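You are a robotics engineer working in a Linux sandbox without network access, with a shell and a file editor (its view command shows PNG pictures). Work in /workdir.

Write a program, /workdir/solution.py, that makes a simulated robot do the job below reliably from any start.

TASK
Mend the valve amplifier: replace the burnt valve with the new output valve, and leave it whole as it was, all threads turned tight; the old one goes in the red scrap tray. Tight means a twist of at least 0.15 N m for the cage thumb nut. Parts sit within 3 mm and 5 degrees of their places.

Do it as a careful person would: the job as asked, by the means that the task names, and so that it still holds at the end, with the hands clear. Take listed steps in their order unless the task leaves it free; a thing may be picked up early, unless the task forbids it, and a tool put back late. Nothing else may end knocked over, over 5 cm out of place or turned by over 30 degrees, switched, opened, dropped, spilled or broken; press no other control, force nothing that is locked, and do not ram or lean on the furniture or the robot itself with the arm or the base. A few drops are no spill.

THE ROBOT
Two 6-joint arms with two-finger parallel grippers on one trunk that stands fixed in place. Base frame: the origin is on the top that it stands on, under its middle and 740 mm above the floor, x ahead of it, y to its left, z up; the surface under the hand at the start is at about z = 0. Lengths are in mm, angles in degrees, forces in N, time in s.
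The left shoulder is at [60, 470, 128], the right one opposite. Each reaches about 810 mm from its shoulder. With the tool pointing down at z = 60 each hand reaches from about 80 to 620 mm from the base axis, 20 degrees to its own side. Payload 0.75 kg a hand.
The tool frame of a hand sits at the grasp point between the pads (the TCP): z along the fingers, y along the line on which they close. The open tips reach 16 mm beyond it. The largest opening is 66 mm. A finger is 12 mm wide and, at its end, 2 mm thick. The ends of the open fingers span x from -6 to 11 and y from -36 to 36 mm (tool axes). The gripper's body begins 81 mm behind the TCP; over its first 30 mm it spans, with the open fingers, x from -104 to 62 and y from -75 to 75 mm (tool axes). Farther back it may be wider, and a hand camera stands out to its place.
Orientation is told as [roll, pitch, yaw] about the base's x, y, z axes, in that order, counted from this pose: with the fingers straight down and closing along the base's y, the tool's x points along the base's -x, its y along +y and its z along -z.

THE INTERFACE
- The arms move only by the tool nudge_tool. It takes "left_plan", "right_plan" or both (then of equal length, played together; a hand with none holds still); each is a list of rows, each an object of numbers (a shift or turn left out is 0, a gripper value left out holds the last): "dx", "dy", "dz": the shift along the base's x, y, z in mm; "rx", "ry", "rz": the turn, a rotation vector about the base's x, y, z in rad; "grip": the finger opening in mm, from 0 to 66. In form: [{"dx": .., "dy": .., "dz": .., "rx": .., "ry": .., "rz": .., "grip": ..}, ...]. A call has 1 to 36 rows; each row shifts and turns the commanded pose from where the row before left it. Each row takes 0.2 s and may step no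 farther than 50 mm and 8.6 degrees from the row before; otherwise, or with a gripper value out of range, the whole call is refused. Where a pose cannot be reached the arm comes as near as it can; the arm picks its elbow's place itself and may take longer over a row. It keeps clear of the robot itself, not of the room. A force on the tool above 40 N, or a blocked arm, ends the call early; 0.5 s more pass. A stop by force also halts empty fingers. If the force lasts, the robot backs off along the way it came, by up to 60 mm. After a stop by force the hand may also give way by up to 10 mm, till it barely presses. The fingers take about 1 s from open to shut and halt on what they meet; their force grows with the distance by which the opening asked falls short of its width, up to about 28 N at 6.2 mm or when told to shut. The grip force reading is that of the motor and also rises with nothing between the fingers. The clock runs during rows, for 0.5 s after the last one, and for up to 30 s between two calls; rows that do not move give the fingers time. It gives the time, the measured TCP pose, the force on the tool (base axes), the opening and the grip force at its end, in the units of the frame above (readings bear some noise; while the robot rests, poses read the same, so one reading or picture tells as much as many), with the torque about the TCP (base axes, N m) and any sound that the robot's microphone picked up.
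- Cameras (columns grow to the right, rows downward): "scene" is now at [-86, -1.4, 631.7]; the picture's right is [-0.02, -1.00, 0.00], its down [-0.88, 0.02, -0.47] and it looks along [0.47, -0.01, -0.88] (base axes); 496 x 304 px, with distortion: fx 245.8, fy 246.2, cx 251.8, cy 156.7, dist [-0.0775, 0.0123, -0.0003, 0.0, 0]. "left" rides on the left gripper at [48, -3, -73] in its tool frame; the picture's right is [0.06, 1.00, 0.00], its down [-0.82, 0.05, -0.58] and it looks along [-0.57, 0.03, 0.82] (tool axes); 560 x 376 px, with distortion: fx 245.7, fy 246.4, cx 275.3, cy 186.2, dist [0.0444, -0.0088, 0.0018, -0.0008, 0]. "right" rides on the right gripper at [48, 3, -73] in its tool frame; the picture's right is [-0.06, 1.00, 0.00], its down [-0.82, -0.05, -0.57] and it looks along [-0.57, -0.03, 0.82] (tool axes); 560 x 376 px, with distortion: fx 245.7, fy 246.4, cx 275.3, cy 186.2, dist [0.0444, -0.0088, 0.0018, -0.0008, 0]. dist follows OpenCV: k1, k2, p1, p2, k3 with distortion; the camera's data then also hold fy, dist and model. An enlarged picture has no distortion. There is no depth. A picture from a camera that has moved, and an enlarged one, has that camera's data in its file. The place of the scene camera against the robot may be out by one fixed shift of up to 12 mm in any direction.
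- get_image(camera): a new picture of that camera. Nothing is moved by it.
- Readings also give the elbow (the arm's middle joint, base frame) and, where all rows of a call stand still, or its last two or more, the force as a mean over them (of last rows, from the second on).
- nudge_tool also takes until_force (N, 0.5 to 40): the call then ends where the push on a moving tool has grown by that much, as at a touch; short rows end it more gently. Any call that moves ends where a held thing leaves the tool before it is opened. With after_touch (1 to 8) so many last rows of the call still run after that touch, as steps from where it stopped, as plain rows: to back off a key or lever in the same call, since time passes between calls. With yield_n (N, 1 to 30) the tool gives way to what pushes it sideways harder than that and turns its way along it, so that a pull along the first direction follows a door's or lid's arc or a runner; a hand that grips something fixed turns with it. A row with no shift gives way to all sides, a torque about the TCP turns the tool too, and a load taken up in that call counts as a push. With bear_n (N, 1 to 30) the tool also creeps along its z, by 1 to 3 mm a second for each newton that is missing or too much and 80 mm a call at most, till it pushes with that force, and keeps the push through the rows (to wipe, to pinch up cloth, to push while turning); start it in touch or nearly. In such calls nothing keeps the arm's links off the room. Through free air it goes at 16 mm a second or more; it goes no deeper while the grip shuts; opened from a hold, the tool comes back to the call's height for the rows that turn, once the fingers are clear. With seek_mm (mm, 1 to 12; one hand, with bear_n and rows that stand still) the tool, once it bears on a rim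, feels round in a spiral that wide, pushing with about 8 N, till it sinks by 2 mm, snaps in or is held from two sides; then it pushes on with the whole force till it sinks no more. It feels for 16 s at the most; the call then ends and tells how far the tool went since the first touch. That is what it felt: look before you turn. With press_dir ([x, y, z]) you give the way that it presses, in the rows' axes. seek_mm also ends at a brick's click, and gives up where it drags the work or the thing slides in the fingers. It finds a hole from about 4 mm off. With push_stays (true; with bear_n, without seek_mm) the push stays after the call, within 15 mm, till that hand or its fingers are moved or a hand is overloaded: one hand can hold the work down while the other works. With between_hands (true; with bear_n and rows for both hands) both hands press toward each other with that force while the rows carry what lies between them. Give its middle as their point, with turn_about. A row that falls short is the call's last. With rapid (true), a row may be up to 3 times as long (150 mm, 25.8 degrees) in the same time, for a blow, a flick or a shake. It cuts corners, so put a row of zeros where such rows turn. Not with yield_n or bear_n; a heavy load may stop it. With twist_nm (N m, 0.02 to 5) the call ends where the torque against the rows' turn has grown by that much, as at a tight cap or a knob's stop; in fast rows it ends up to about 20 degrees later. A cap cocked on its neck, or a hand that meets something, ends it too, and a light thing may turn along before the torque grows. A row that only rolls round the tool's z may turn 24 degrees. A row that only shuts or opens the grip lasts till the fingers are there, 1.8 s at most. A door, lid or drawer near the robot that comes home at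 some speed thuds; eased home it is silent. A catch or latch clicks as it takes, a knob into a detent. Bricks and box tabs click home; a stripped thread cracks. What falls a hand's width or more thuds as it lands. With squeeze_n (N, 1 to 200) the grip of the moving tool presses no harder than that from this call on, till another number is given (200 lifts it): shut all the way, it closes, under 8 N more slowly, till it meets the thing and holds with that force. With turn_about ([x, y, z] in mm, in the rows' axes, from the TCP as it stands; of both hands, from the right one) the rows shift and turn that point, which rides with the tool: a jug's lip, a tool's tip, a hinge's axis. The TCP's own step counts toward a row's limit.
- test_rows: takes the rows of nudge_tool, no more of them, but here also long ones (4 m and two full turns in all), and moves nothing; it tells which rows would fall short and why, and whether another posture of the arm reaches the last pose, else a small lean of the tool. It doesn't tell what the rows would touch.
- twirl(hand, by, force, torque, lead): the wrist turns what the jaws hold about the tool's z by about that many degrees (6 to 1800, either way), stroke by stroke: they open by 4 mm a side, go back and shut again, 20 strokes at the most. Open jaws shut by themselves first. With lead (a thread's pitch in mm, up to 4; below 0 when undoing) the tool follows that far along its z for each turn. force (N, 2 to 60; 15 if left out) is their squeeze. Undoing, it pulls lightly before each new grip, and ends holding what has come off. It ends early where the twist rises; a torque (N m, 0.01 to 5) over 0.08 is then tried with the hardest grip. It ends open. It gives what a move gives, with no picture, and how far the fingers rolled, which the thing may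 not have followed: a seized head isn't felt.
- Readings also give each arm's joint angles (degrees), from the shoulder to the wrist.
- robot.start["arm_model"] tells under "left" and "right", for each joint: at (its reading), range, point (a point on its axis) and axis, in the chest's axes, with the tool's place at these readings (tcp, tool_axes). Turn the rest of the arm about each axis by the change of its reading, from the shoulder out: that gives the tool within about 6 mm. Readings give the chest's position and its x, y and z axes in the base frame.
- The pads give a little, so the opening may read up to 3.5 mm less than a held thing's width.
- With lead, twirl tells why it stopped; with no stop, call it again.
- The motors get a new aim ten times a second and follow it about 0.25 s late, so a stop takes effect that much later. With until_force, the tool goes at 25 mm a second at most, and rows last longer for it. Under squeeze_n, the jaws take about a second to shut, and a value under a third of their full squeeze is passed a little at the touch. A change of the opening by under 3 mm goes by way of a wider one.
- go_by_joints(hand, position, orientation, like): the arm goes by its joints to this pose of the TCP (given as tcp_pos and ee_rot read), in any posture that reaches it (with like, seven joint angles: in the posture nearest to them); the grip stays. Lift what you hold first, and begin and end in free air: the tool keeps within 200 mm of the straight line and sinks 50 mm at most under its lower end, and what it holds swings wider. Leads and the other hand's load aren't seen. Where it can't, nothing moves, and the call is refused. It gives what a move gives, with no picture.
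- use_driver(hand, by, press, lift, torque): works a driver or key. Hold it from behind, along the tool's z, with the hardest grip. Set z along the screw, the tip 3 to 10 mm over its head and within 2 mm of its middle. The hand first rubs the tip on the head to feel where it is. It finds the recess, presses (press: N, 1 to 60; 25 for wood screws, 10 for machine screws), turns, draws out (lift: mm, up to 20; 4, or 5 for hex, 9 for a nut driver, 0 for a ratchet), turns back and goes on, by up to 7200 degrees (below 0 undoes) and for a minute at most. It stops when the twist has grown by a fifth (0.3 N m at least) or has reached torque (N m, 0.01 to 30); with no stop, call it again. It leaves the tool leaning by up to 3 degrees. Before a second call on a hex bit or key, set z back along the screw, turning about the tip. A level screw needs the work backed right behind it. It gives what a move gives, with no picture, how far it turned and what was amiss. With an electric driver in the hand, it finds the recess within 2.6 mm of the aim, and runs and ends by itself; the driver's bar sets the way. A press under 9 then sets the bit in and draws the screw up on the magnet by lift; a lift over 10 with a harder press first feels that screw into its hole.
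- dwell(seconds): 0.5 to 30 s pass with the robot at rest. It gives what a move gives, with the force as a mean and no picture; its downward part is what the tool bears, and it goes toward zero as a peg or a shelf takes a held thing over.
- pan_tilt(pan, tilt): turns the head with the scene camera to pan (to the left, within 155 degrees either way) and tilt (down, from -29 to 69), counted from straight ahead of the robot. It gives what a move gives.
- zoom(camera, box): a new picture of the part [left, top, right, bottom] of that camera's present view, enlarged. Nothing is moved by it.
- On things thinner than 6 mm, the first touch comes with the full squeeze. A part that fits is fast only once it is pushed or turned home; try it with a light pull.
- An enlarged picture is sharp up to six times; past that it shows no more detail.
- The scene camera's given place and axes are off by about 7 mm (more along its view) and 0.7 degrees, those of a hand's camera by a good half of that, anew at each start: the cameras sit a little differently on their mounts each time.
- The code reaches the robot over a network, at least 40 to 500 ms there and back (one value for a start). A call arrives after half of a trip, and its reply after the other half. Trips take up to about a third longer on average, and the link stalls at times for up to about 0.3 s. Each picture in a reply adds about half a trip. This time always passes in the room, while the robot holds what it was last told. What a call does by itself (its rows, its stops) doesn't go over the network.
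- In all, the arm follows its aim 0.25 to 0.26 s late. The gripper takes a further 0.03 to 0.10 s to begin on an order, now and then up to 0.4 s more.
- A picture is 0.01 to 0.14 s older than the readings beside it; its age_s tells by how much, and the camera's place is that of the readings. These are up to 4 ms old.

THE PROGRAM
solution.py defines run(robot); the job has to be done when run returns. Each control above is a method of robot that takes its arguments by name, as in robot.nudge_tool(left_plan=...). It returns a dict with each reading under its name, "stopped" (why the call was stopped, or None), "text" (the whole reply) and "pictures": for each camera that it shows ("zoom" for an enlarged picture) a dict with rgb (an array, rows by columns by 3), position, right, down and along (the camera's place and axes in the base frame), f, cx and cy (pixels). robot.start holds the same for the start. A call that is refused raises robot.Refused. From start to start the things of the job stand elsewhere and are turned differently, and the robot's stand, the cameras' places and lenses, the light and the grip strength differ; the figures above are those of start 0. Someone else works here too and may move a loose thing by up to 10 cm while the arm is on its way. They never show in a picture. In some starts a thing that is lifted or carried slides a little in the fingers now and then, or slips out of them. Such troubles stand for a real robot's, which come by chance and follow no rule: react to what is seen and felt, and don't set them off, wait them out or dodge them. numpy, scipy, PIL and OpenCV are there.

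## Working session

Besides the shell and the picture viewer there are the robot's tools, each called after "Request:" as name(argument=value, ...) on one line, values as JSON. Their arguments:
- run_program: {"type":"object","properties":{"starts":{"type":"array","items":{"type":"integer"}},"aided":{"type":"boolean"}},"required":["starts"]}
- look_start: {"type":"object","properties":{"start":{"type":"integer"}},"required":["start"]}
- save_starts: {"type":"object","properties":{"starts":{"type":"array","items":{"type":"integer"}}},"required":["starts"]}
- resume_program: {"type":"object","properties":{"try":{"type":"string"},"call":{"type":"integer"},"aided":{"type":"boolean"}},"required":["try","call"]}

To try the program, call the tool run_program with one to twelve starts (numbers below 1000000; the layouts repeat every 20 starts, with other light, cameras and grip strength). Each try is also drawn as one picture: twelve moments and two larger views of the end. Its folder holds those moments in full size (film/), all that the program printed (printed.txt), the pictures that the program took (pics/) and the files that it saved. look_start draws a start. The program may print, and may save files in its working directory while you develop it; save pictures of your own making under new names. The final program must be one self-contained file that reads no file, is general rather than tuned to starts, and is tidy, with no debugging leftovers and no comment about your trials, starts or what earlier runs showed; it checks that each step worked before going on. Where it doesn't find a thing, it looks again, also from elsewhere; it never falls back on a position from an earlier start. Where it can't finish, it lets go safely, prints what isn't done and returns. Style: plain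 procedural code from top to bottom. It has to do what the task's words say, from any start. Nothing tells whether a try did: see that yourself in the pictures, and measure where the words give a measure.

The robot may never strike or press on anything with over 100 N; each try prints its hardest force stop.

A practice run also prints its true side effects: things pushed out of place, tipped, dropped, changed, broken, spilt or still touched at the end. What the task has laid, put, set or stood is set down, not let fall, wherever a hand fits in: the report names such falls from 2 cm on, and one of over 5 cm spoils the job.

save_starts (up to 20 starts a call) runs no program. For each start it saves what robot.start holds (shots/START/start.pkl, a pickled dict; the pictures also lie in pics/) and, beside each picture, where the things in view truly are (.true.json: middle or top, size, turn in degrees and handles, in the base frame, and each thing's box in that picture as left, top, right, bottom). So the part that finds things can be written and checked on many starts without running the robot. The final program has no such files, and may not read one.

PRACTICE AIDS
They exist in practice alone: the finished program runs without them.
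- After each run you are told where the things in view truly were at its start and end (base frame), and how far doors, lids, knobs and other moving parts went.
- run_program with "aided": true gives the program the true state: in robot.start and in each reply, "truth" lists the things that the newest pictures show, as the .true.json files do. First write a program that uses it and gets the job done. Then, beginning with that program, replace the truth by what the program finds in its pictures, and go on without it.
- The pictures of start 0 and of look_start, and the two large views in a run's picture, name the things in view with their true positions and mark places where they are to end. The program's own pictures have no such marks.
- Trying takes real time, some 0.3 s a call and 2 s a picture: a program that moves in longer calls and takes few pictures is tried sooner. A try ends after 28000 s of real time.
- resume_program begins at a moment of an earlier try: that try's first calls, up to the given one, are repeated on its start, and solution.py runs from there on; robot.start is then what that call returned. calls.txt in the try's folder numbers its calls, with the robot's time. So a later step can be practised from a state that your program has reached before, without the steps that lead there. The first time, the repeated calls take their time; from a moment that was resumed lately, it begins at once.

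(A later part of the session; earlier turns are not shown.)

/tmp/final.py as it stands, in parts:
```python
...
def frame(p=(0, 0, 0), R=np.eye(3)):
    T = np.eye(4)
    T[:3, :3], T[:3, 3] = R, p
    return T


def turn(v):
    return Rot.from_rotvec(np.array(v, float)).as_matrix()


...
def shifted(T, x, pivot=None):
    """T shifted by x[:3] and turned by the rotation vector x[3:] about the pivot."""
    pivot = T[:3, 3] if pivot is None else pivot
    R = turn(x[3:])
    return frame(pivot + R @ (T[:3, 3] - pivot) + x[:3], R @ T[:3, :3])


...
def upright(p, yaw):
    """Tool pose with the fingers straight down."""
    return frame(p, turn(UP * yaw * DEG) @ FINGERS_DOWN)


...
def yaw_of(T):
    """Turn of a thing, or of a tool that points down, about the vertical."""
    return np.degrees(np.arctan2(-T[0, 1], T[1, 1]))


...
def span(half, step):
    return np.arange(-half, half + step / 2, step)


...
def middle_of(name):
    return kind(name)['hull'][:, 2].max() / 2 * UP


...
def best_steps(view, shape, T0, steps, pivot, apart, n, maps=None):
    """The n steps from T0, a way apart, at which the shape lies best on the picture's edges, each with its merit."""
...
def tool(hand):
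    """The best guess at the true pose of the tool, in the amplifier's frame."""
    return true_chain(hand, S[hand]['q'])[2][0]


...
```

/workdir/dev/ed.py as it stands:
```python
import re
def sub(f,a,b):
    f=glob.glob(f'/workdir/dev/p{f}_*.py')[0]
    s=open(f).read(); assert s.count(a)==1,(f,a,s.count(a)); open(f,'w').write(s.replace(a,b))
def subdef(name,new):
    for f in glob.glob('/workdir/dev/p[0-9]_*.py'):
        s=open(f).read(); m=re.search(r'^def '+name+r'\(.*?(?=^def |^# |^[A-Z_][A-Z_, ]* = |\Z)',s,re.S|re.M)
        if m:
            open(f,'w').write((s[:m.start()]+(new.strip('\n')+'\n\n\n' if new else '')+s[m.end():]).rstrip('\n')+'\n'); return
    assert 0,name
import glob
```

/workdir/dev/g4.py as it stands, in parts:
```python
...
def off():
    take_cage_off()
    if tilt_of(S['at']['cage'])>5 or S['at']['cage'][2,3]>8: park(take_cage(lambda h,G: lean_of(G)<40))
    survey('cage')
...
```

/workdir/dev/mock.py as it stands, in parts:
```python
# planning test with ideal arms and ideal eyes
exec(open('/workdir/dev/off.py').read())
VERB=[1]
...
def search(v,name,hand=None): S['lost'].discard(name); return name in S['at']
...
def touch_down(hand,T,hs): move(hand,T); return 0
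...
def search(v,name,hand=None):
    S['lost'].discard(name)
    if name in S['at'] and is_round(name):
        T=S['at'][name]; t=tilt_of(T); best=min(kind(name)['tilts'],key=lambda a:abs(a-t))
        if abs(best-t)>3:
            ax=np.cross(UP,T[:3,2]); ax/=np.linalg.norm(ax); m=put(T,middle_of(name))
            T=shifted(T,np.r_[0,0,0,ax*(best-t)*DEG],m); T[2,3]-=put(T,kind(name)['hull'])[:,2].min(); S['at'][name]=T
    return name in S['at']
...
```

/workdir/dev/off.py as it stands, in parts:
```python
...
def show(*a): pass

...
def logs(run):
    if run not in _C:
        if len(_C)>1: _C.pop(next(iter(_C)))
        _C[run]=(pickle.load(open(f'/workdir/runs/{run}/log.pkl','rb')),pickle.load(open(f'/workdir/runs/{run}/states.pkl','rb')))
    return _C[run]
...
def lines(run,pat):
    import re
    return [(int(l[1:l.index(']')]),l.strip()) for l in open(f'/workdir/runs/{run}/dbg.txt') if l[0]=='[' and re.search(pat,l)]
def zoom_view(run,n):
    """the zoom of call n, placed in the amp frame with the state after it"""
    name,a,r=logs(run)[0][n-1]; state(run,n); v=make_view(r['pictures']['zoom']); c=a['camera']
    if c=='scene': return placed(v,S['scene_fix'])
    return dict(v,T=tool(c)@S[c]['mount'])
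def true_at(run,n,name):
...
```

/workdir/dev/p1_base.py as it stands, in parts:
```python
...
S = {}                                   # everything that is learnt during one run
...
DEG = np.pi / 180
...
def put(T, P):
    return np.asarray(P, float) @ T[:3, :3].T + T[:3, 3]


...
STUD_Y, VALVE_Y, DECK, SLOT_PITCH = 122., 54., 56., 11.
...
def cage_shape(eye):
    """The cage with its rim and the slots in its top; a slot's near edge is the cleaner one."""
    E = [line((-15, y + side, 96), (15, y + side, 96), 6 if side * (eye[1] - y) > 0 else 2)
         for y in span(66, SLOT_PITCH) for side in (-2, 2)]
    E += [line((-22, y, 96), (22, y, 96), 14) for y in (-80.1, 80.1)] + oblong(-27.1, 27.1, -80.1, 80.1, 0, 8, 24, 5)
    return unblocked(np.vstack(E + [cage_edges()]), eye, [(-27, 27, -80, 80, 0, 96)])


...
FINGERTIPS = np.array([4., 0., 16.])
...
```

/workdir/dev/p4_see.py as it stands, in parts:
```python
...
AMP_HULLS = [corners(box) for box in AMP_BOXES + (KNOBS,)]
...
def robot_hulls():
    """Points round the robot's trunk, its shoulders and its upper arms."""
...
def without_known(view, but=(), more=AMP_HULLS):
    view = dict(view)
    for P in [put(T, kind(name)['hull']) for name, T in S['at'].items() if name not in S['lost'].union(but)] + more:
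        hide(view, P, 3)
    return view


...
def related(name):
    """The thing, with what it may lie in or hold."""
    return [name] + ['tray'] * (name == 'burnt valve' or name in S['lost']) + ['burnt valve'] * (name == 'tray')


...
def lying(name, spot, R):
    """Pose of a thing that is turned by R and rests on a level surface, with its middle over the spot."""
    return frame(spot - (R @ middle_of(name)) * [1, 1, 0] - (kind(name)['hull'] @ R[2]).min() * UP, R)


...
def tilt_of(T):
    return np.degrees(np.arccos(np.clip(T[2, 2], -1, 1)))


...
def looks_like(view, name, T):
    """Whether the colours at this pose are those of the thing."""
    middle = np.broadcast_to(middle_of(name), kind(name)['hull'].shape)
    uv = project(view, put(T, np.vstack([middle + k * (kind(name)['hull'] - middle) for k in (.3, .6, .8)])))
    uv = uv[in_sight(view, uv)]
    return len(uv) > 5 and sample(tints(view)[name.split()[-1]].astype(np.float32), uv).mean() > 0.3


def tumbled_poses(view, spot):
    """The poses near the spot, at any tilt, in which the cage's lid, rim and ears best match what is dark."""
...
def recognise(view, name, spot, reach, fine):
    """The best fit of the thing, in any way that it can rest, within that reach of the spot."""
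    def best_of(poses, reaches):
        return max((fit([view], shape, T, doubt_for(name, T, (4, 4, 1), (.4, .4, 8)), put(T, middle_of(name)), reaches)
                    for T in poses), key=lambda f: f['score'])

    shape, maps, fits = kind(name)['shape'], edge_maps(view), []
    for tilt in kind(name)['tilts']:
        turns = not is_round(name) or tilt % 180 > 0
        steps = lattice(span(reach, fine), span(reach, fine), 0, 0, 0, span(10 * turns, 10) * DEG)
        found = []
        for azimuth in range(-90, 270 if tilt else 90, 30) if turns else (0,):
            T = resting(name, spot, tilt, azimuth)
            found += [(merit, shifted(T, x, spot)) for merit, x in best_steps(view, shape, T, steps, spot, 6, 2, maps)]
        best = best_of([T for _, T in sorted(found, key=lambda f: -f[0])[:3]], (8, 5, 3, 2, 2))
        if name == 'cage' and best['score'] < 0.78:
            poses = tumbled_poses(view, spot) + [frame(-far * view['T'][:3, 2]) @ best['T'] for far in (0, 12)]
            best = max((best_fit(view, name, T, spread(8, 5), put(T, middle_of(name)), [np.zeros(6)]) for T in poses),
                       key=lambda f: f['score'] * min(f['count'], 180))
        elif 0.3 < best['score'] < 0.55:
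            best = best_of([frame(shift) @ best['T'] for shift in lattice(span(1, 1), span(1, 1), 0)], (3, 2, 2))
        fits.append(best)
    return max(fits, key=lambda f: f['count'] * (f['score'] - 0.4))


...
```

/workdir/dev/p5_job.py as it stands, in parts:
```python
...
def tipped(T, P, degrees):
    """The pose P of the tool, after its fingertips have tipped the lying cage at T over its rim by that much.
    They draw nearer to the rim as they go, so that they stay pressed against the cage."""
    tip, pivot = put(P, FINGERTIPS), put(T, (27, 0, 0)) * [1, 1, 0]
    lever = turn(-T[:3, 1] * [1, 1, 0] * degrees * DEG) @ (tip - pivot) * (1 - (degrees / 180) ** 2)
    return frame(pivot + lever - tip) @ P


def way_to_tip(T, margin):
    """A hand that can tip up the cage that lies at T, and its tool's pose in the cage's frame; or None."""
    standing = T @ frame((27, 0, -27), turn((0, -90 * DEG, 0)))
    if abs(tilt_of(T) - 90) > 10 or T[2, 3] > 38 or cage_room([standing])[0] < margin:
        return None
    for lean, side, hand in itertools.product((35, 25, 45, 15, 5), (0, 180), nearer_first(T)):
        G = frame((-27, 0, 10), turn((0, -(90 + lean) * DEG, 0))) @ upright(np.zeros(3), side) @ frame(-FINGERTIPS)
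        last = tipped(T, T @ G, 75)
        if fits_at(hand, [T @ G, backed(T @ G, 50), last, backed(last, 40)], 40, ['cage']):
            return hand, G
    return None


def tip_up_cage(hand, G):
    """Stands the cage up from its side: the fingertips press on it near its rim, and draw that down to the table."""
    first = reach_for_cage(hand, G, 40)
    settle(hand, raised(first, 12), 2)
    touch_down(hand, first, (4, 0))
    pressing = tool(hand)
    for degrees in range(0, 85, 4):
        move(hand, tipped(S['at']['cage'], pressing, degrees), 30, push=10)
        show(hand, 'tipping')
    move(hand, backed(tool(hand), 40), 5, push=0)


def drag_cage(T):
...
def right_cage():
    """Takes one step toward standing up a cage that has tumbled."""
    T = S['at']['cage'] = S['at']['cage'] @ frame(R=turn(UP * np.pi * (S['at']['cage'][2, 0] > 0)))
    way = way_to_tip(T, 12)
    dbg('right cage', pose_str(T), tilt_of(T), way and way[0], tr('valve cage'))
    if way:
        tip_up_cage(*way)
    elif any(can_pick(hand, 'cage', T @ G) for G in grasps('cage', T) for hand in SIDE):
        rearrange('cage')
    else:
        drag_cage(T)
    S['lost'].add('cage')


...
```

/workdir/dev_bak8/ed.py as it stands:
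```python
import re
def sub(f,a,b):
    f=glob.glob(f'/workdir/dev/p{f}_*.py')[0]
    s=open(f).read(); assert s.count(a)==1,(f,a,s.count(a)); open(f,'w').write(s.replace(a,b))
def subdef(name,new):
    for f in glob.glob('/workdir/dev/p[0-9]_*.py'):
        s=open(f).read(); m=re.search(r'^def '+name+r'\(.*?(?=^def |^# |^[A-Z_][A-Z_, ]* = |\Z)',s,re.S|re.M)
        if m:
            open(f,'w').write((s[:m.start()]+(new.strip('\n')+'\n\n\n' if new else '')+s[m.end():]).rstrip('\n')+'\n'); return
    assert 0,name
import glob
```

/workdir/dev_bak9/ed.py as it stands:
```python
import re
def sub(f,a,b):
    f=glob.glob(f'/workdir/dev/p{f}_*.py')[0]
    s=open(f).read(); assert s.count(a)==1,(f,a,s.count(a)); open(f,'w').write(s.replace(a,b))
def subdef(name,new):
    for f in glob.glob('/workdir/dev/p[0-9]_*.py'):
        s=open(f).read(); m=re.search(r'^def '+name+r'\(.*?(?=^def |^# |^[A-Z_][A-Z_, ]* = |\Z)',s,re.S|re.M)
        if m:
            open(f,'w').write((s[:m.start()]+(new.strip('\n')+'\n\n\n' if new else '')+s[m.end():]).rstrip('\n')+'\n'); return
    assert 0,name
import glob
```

```bash
cd /workdir; for s in 409 413; do echo == $s; grep -E "tipping" runs/041_start$s/dbg.txt | head -14 | cut -c1-150; done; ls runs/041_start411 | grep "f012[2-5]"; rm -f /tmp/m.png; python3 - <<'E'
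import cv2,glob,numpy as np
fs=sorted(glob.glob('/workdir/runs/041_start411/f012[2-5]_cage0.jpg'))+glob.glob('/workdir/runs/041_start403/f012[01]_cage0.jpg')
ims=[cv2.imread(f) for f in fs]; print([i.shape for i in ims])
while len(ims)<6: ims.append(ims[0]*0)
cv2.imwrite('/tmp/m.png',np.vstack([np.hstack(ims[:3]),np.hstack(ims[3:6])]))
E
```

```text
== 409
[150] tipping left t 420.10 [161.16 306.58  72.03] tilt [-0.76 -4.44] yaw -12.5 F [0.2, -1.0, 4.9] T [-0.09, -0.13, 0.1] gap 39.70 gf 0.00 q6 9.70
[151] tipping left t 421.30 [156.76 307.81  71.93] tilt [-0.95 -4.4 ] yaw -12.4 F [6.1, -2.7, 3.9] T [-0.02, -0.08, -0.01] gap 39.70 gf 0.30 q6 9.70
[152] tipping left t 422.50 [153.27 309.53  71.63] tilt [-0.92 -4.3 ] yaw -12.4 F [7.3, -0.6, 5.0] T [-0.09, -0.04, -0.03] gap 39.70 gf 0.30 q6 9.80
[153] tipping left t 423.70 [149.08 310.64  71.74] tilt [-0.92 -4.3 ] yaw -12.3 F [6.8, -1.9, 3.7] T [-0.15, 0.03, 0.0] gap 39.70 gf 0.50 q6 9.90
[154] tipping left t 424.90 [145.68 311.42  71.85] tilt [-0.83 -4.33] yaw -12.3 F [7.2, -1.3, 4.2] T [-0.14, 0.0, -0.01] gap 39.90 gf 0.00 q6 10.30
[155] tipping left t 426.10 [142.89 312.11  71.88] tilt [-0.88 -4.52] yaw -12.2 F [7.3, -2.1, 5.3] T [-0.08, 0.02, -0.01] gap 39.80 gf 0.00 q6 10.40
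[156] tipping left t 427.30 [139.99 312.8   71.7 ] tilt [-0.94 -4.72] yaw -12.2 F [7.9, -0.5, 7.5] T [-0.13, 0.04, 0.0] gap 39.60 gf 0.10 q6 10.70
[157] tipping left t 428.50 [137.68 313.38  71.94] tilt [-1.01 -5.01] yaw -12.1 F [7.5, 0.4, 9.4] T [-0.16, 0.01, 0.01] gap 39.60 gf 0.00 q6 11.00
[158] tipping left t 429.70 [136.37 313.95  71.8 ] tilt [-1.27 -5.67] yaw -11.9 F [6.8, 0.1, 15.5] T [-0.3, 0.01, -0.02] gap 39.70 gf 0.10 q6 11.40
[159] tipping left t 430.90 [136.66 313.82  71.65] tilt [-1.4  -6.15] yaw -11.9 F [6.1, 0.7, 23.4] T [-0.39, -0.02, 0.05] gap 39.80 gf 0.00 q6 11.50
[160] tipping left t 432.10 [136.75 313.7   71.58] tilt [-1.6  -6.52] yaw -11.9 F [10.2, 1.7, 24.8] T [-0.46, 0.03, -0.01] gap 39.20 gf 0.10 q6 11.50
[161] tipping left t 433.30 [136.34 313.78  71.53] tilt [-1.81 -6.98] yaw -11.9 F [10.7, 0.3, 27.9] T [-0.44, 0.01, -0.02] gap 39.40 gf 0.00 q6 11.60
[162] tipping left t 434.50 [136.82 313.74  71.49] tilt [-1.99 -7.65] yaw -11.9 F [10.6, -0.7, 33.7] T [-0.25, 0.0, 0.01] gap 39.40 gf 0.00 q6 11.70
== 413
[167] tipping left t 390.00 [ 63.39 278.21  71.54] tilt [-2.34 -4.46] yaw -30.8 F [0.6, -2.1, 5.6] T [-0.13, -0.02, 0.12] gap 40.30 gf 0.60 q6 -11.20
[168] tipping left t 390.90 [ 59.28 280.44  71.78] tilt [-2.35 -4.43] yaw -31.1 F [5.7, -3.4, 5.7] T [-0.17, 0.01, 0.17] gap 39.80 gf 0.10 q6 -11.60
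[169] tipping left t 391.90 [ 56.19 281.36  71.71] tilt [-2.36 -4.43] yaw -31.1 F [6.5, -2.7, 5.4] T [-0.15, -0.02, 0.09] gap 39.80 gf 0.00 q6 -11.60
[170] tipping left t 392.90 [ 52.59 283.18  71.65] tilt [-2.36 -4.42] yaw -31.2 F [6.0, -2.6, 4.8] T [-0.13, -0.04, 0.13] gap 40.10 gf 0.00 q6 -11.80
[171] tipping left t 393.80 [ 49.29 284.8   71.69] tilt [-2.34 -4.53] yaw -31.5 F [4.9, -4.0, 6.8] T [0.03, 0.0, 0.05] gap 40.20 gf 0.00 q6 -12.30
[172] tipping left t 394.80 [ 46.18 286.62  71.92] tilt [-2.44 -4.7 ] yaw -31.5 F [4.4, -3.7, 10.1] T [-0.03, 0.0, 0.05] gap 40.20 gf 0.00 q6 -12.50
[173] tipping left t 395.80 [ 44.76 287.52  71.54] tilt [-2.49 -4.78] yaw -31.6 F [4.4, -3.6, 10.8] T [0.05, -0.01, 0.05] gap 40.20 gf 0.00 q6 -12.70
[174] tipping left t 396.70 [ 41.85 289.22  71.48] tilt [-2.61 -5.16] yaw -31.7 F [2.6, -3.8, 13.9] T [0.1, -0.04, 0.0] gap 40.20 gf 0.00 q6 -13.10
[175] tipping left t 397.70 [ 41.32 289.6   71.29] tilt [-2.91 -5.68] yaw -31.7 F [1.5, -2.5, 22.7] T [-0.12, -0.18, -0.04] gap 40.20 gf 0.00 q6 -13.2
[176] tipping left t 398.70 [ 40.12 290.29  70.81] tilt [-2.92 -5.9 ] yaw -31.7 F [1.9, -2.7, 26.9] T [-0.08, -0.02, -0.06] gap 40.20 gf 0.00 q6 -13.2
[177] tipping left t 399.70 [ 39.61 290.67  70.63] tilt [-2.97 -6.22] yaw -31.6 F [2.7, -3.1, 32.3] T [-0.16, 0.05, -0.08] gap 40.20 gf 0.10 q6 -13.20
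[178] tipping left t 400.60 [ 37.61 291.67  70.46] tilt [-2.98 -6.44] yaw -31.6 F [0.3, -3.0, 38.1] T [-0.03, 0.01, -0.03] gap 40.20 gf 0.00 q6 -13.30
[231] tipping left t 480.20 [ 83.48 284.21  71.42] tilt [-2.12 -4.19] yaw -30.0 F [4.9, -1.7, 8.8] T [-0.13, 0.15, -0.06] gap 40.20 gf 0.10 q6 -12.80
[232] tipping left t 481.10 [ 79.08 286.66  71.57] tilt [-1.97 -3.93] yaw -29.9 F [6.6, -3.0, 5.2] T [-0.14, 0.0, 0.09] gap 40.20 gf 0.10 q6 -12.80
f0122_cage0.jpg
f0123_cage0.jpg
f0124_cage0.jpg
f0125_cage0.jpg
[(305, 496, 3), (305, 496, 3), (305, 496, 3), (305, 496, 3), (305, 496, 3), (305, 496, 3)]
```

View /tmp/m.png

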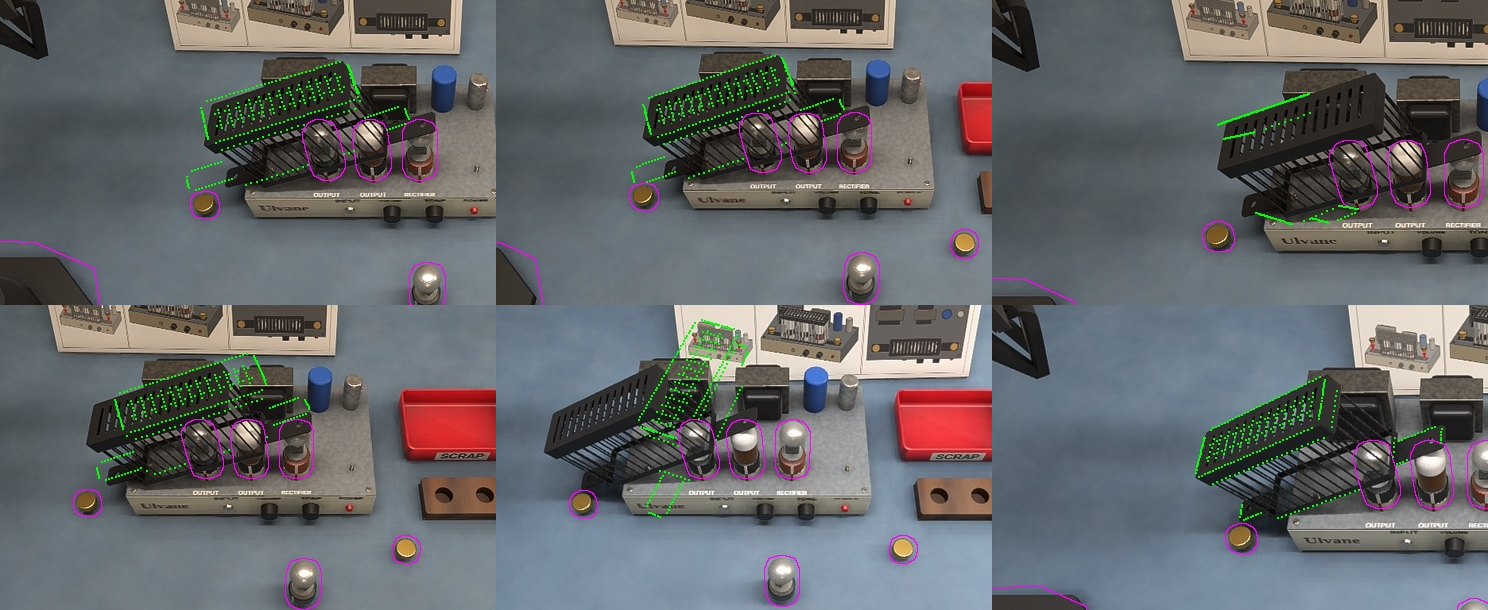

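```bash
cd /workdir; python3 - <<'E'
import glob; exec(open('/workdir/dev/ed.py').read())
sub(1,'''         for y in span(66, SLOT_PITCH) for side in (-2, 2)]
''','''         for y in span(66, SLOT_PITCH) for side in (-2, 2) if eye[2] - 96 > 0.3 * np.hypot(eye[0], eye[1])]
''')
sub(4,'''            poses = tumbled_poses(view, spot) + [frame(-far * view['T'][:3, 2]) @ best['T'] for far in (0, 12)]
''','''            propped = [lying(name, spot, turn((angle * DEG, 0, 0))) for angle in span(44, 4)]
            found = [(merit, shifted(T, x)) for T in propped for merit, x in
                     best_steps(view, shape, T, steps[steps[:, 5] == 0], spot, 6, 1, maps)]
            poses = [T for _, T in sorted(found, key=lambda f: -f[0])[:3]] + tumbled_poses(view, spot)
            poses += [frame(-far * view['T'][:3, 2]) @ best['T'] for far in (0, 12)]
''')
sub(5,"G = frame((-27, 0, 10), turn((0, -(90 + lean) * DEG, 0))) @ upright(np.zeros(3), side) @ frame(-FINGERTIPS)","G = frame((-27, 0, 7 + lean / 10), turn((0, -(90 + lean) * DEG, 0))) @ upright(np.zeros(3), side)\n        G = G @ frame(-FINGERTIPS)")
sub(5,'''    touch_down(hand, first, (4, 0))
''','''    touch_down(hand, first, (4, 0, -2, -4, -6, -8))
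''')
sub(5,'''        show(hand, 'tipping')
''','''        show(hand, 'tipping')
        if tool(hand)[2, 3] > tipped(S['at']['cage'], pressing, degrees)[2, 3] + 9:
            break
''')
E
cat > /tmp/t7.py <<'E'
exec(open('/workdir/dev/off.py').read())
import re,os
for run in sorted(glob.glob('/workdir/runs/041_*')):
    run=os.path.basename(run); L=logs(run)[0]
    d=lines(run,'DROP')[0][0]; end=[n for n,l in lines(run,'CAGE') if n>d][0]
    for n,l in lines(run,'cage at'):
        if not d<n<=end: continue
        spot=np.array([float(x) for x in re.search(r'at \[(.*?)\]',l).group(1).split()])
        v=zoom_view(run,n); v=without_known(v,related('cage'),AMP_HULLS[-2:]+robot_hulls())
        t=time.time(); f=recognise(v,'cage',spot,14+293/5,1.5+293/120); T=f['T']
        print(run[-3:],n,spot,'%.2f'%f['score'],f['count'],put(T,middle_of('cage')),round(yaw_of(T)-90),round(tilt_of(T)),looks_like(v,'cage',T),true_at(run,n,'valve cage'),round(time.time()-t))
E
python3 /tmp/t7.py
```

```text
400 112 [ 52. 256.   0.] 0.80 322 [  0.82 192.8  114.15] -89 33 True [([0.0, 192.0, 115.0], -90.0, 33)] 5
402 114 [  8. 132.  56.] 0.82 287 [ -0.24  73.75 142.95] -91 24 True [([0.0, 74.0, 142.0], -91.0, 24)] 4
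403 118 [ 12. 148.  56.] 0.57 317 [-17.92 106.81 167.73] -93 34 True [([6.0, 125.0, 127.0], -90.0, 31)] 4
403 119 [  1.14 150.91   0.  ] 0.76 321 [  8.45 127.37 123.44] -89 31 True [([6.0, 125.0, 127.0], -90.0, 31)] 4
403 120 [ 68. 216.   0.] 0.67 320 [  7.88 128.24 123.53] -91 32 True [([6.0, 125.0, 127.0], -90.0, 31)] 4
403 121 [ 0.  0. 56.] 0.58 322 [  3.32  76.59 160.02] -90 32 True [([6.0, 125.0, 127.0], -90.0, 31)] 4
404 123 [ 16. 144.  56.] 0.84 305 [ -0.75  73.82 142.59] -90 24 True [([-1.0, 74.0, 142.0], -90.0, 24)] 4
407 118 [ 48. 220.   0.] 0.85 309 [  1.12 160.52 123.83] -91 39 True [([1.0, 160.0, 124.0], -91.0, 39)] 4
408 118 [ 36. 280.   0.] 0.87 333 [  1.69 230.97  84.45] -91 16 True [([1.0, 229.0, 85.0], -91.0, 17)] 4
409 107 [ 84. 252.   0.] 0.71 218 [ 79.59 242.21  42.52] -101 111 True [([77.0, 239.0, 46.0], -102.0, 112)] 4
409 108 [ -0.42 208.56   0.  ] 0.73 218 [ 79.5  242.75  43.09] -101 111 True [([77.0, 239.0, 46.0], -102.0, 112)] 4
411 122 [  8. 136.  56.] 0.80 310 [ -1.73  73.55 143.5 ] -89 24 True [([-1.0, 73.0, 142.0], -89.0, 24)] 5
411 123 [-1.84 69.03 56.  ] 0.82 311 [ -1.78  73.47 143.66] -89 24 True [([-1.0, 73.0, 142.0], -89.0, 24)] 5
411 124 [ 76. 192.   0.] 0.52 302 [  3.83  98.99 124.42] -89 24 True [([-1.0, 73.0, 142.0], -89.0, 24)] 5
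411 125 [ 0.  0. 56.] 0.81 311 [ -1.83  73.41 143.71] -89 24 True [([-1.0, 73.0, 142.0], -89.0, 24)] 4
413 124 [ 48. 248.   0.] 0.77 212 [ 33.53 220.28  58.04] -88 90 True [([34.0, 219.0, 59.0], -89.0, 90)] 4
416 111 [ 64. 240.   0.] 0.77 203 [  0.91 150.41 122.26] -93 43 True [([0.0, 145.0, 127.0], -91.0, 42)] 5
417 114 [ 52. 260.   0.] 0.77 326 [  0.91 194.22 113.75] -90 33 True [([0.0, 193.0, 114.0], -90.0, 33)] 4
419 123 [ 52. 288.   0.] 0.87 326 [ 23.83 251.15  81.34] -88 14 True [([24.0, 250.0, 80.0], -88.0, 14)] 4
```

```bash
cd /workdir && ls && wc -l dev/p*.py && cat dev/h7.py && cat dev/head.txt && cat mk.py
```

```text
dev
dev_bak1
dev_bak2
dev_bak3
dev_bak4
dev_bak5
dev_bak6
dev_bak7
dev_bak8
dev_bak9
final.py
mk.py
mont.py
pics
runs
shots
solution.py
start0
  405 dev/p1_base.py
  174 dev/p2_arm.py
  253 dev/p3_move.py
  349 dev/p4_see.py
  828 dev/p5_job.py
 2009 total
_show=show
def show(h,tag=''):
    if tag=='tipping':
        call('get_image',camera=h); r=S['now']; dbg(tag,put(tool(h),FINGERTIPS),'F',r[h+'_force'],tr('valve cage'))
    else: _show(h,tag)
def body():
    right_cage()
    scene_view(); dbg('tipping end',tr('valve cage'))
"""Mends the valve amplifier: takes off the thumb nuts and the cage, lays the burnt valve in the scrap tray, presses
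the new one into its socket, and puts the cage and the nuts back, tight.

Things are found by fitting their edges to the pictures. The arms are soft and their readings are off, so each hand
takes its bearings from the amplifier with its own camera before it does anything exact. Poses are 4 x 4 matrices in
the amplifier's frame, lengths are in mm. The steps of the job are listed at the end of the file.
"""
#!/usr/bin/env python3
"""mk.py script [try call]: builds a development solution.py"""
import sys,pickle,base64,os,glob
parts=[open(f).read() for f in sorted(glob.glob('dev/p[0-9]_*.py'))+['dev/dbg.py']]
parts.append(open(sys.argv[1]).read())
if len(sys.argv)>2:
    d='runs/'+sys.argv[2]; n=int(sys.argv[3])
    blob=pickle.load(open(d+'/states.pkl','rb'))[n]
    parts.append(f'RESUME=({n},{base64.b64encode(blob)!r})\n')
parts.append('def run(robot):\n    devrun(robot,body)\n')
open('solution.py','w').write('\n'.join(parts))
compile(open('solution.py').read(),'solution.py','exec')
```

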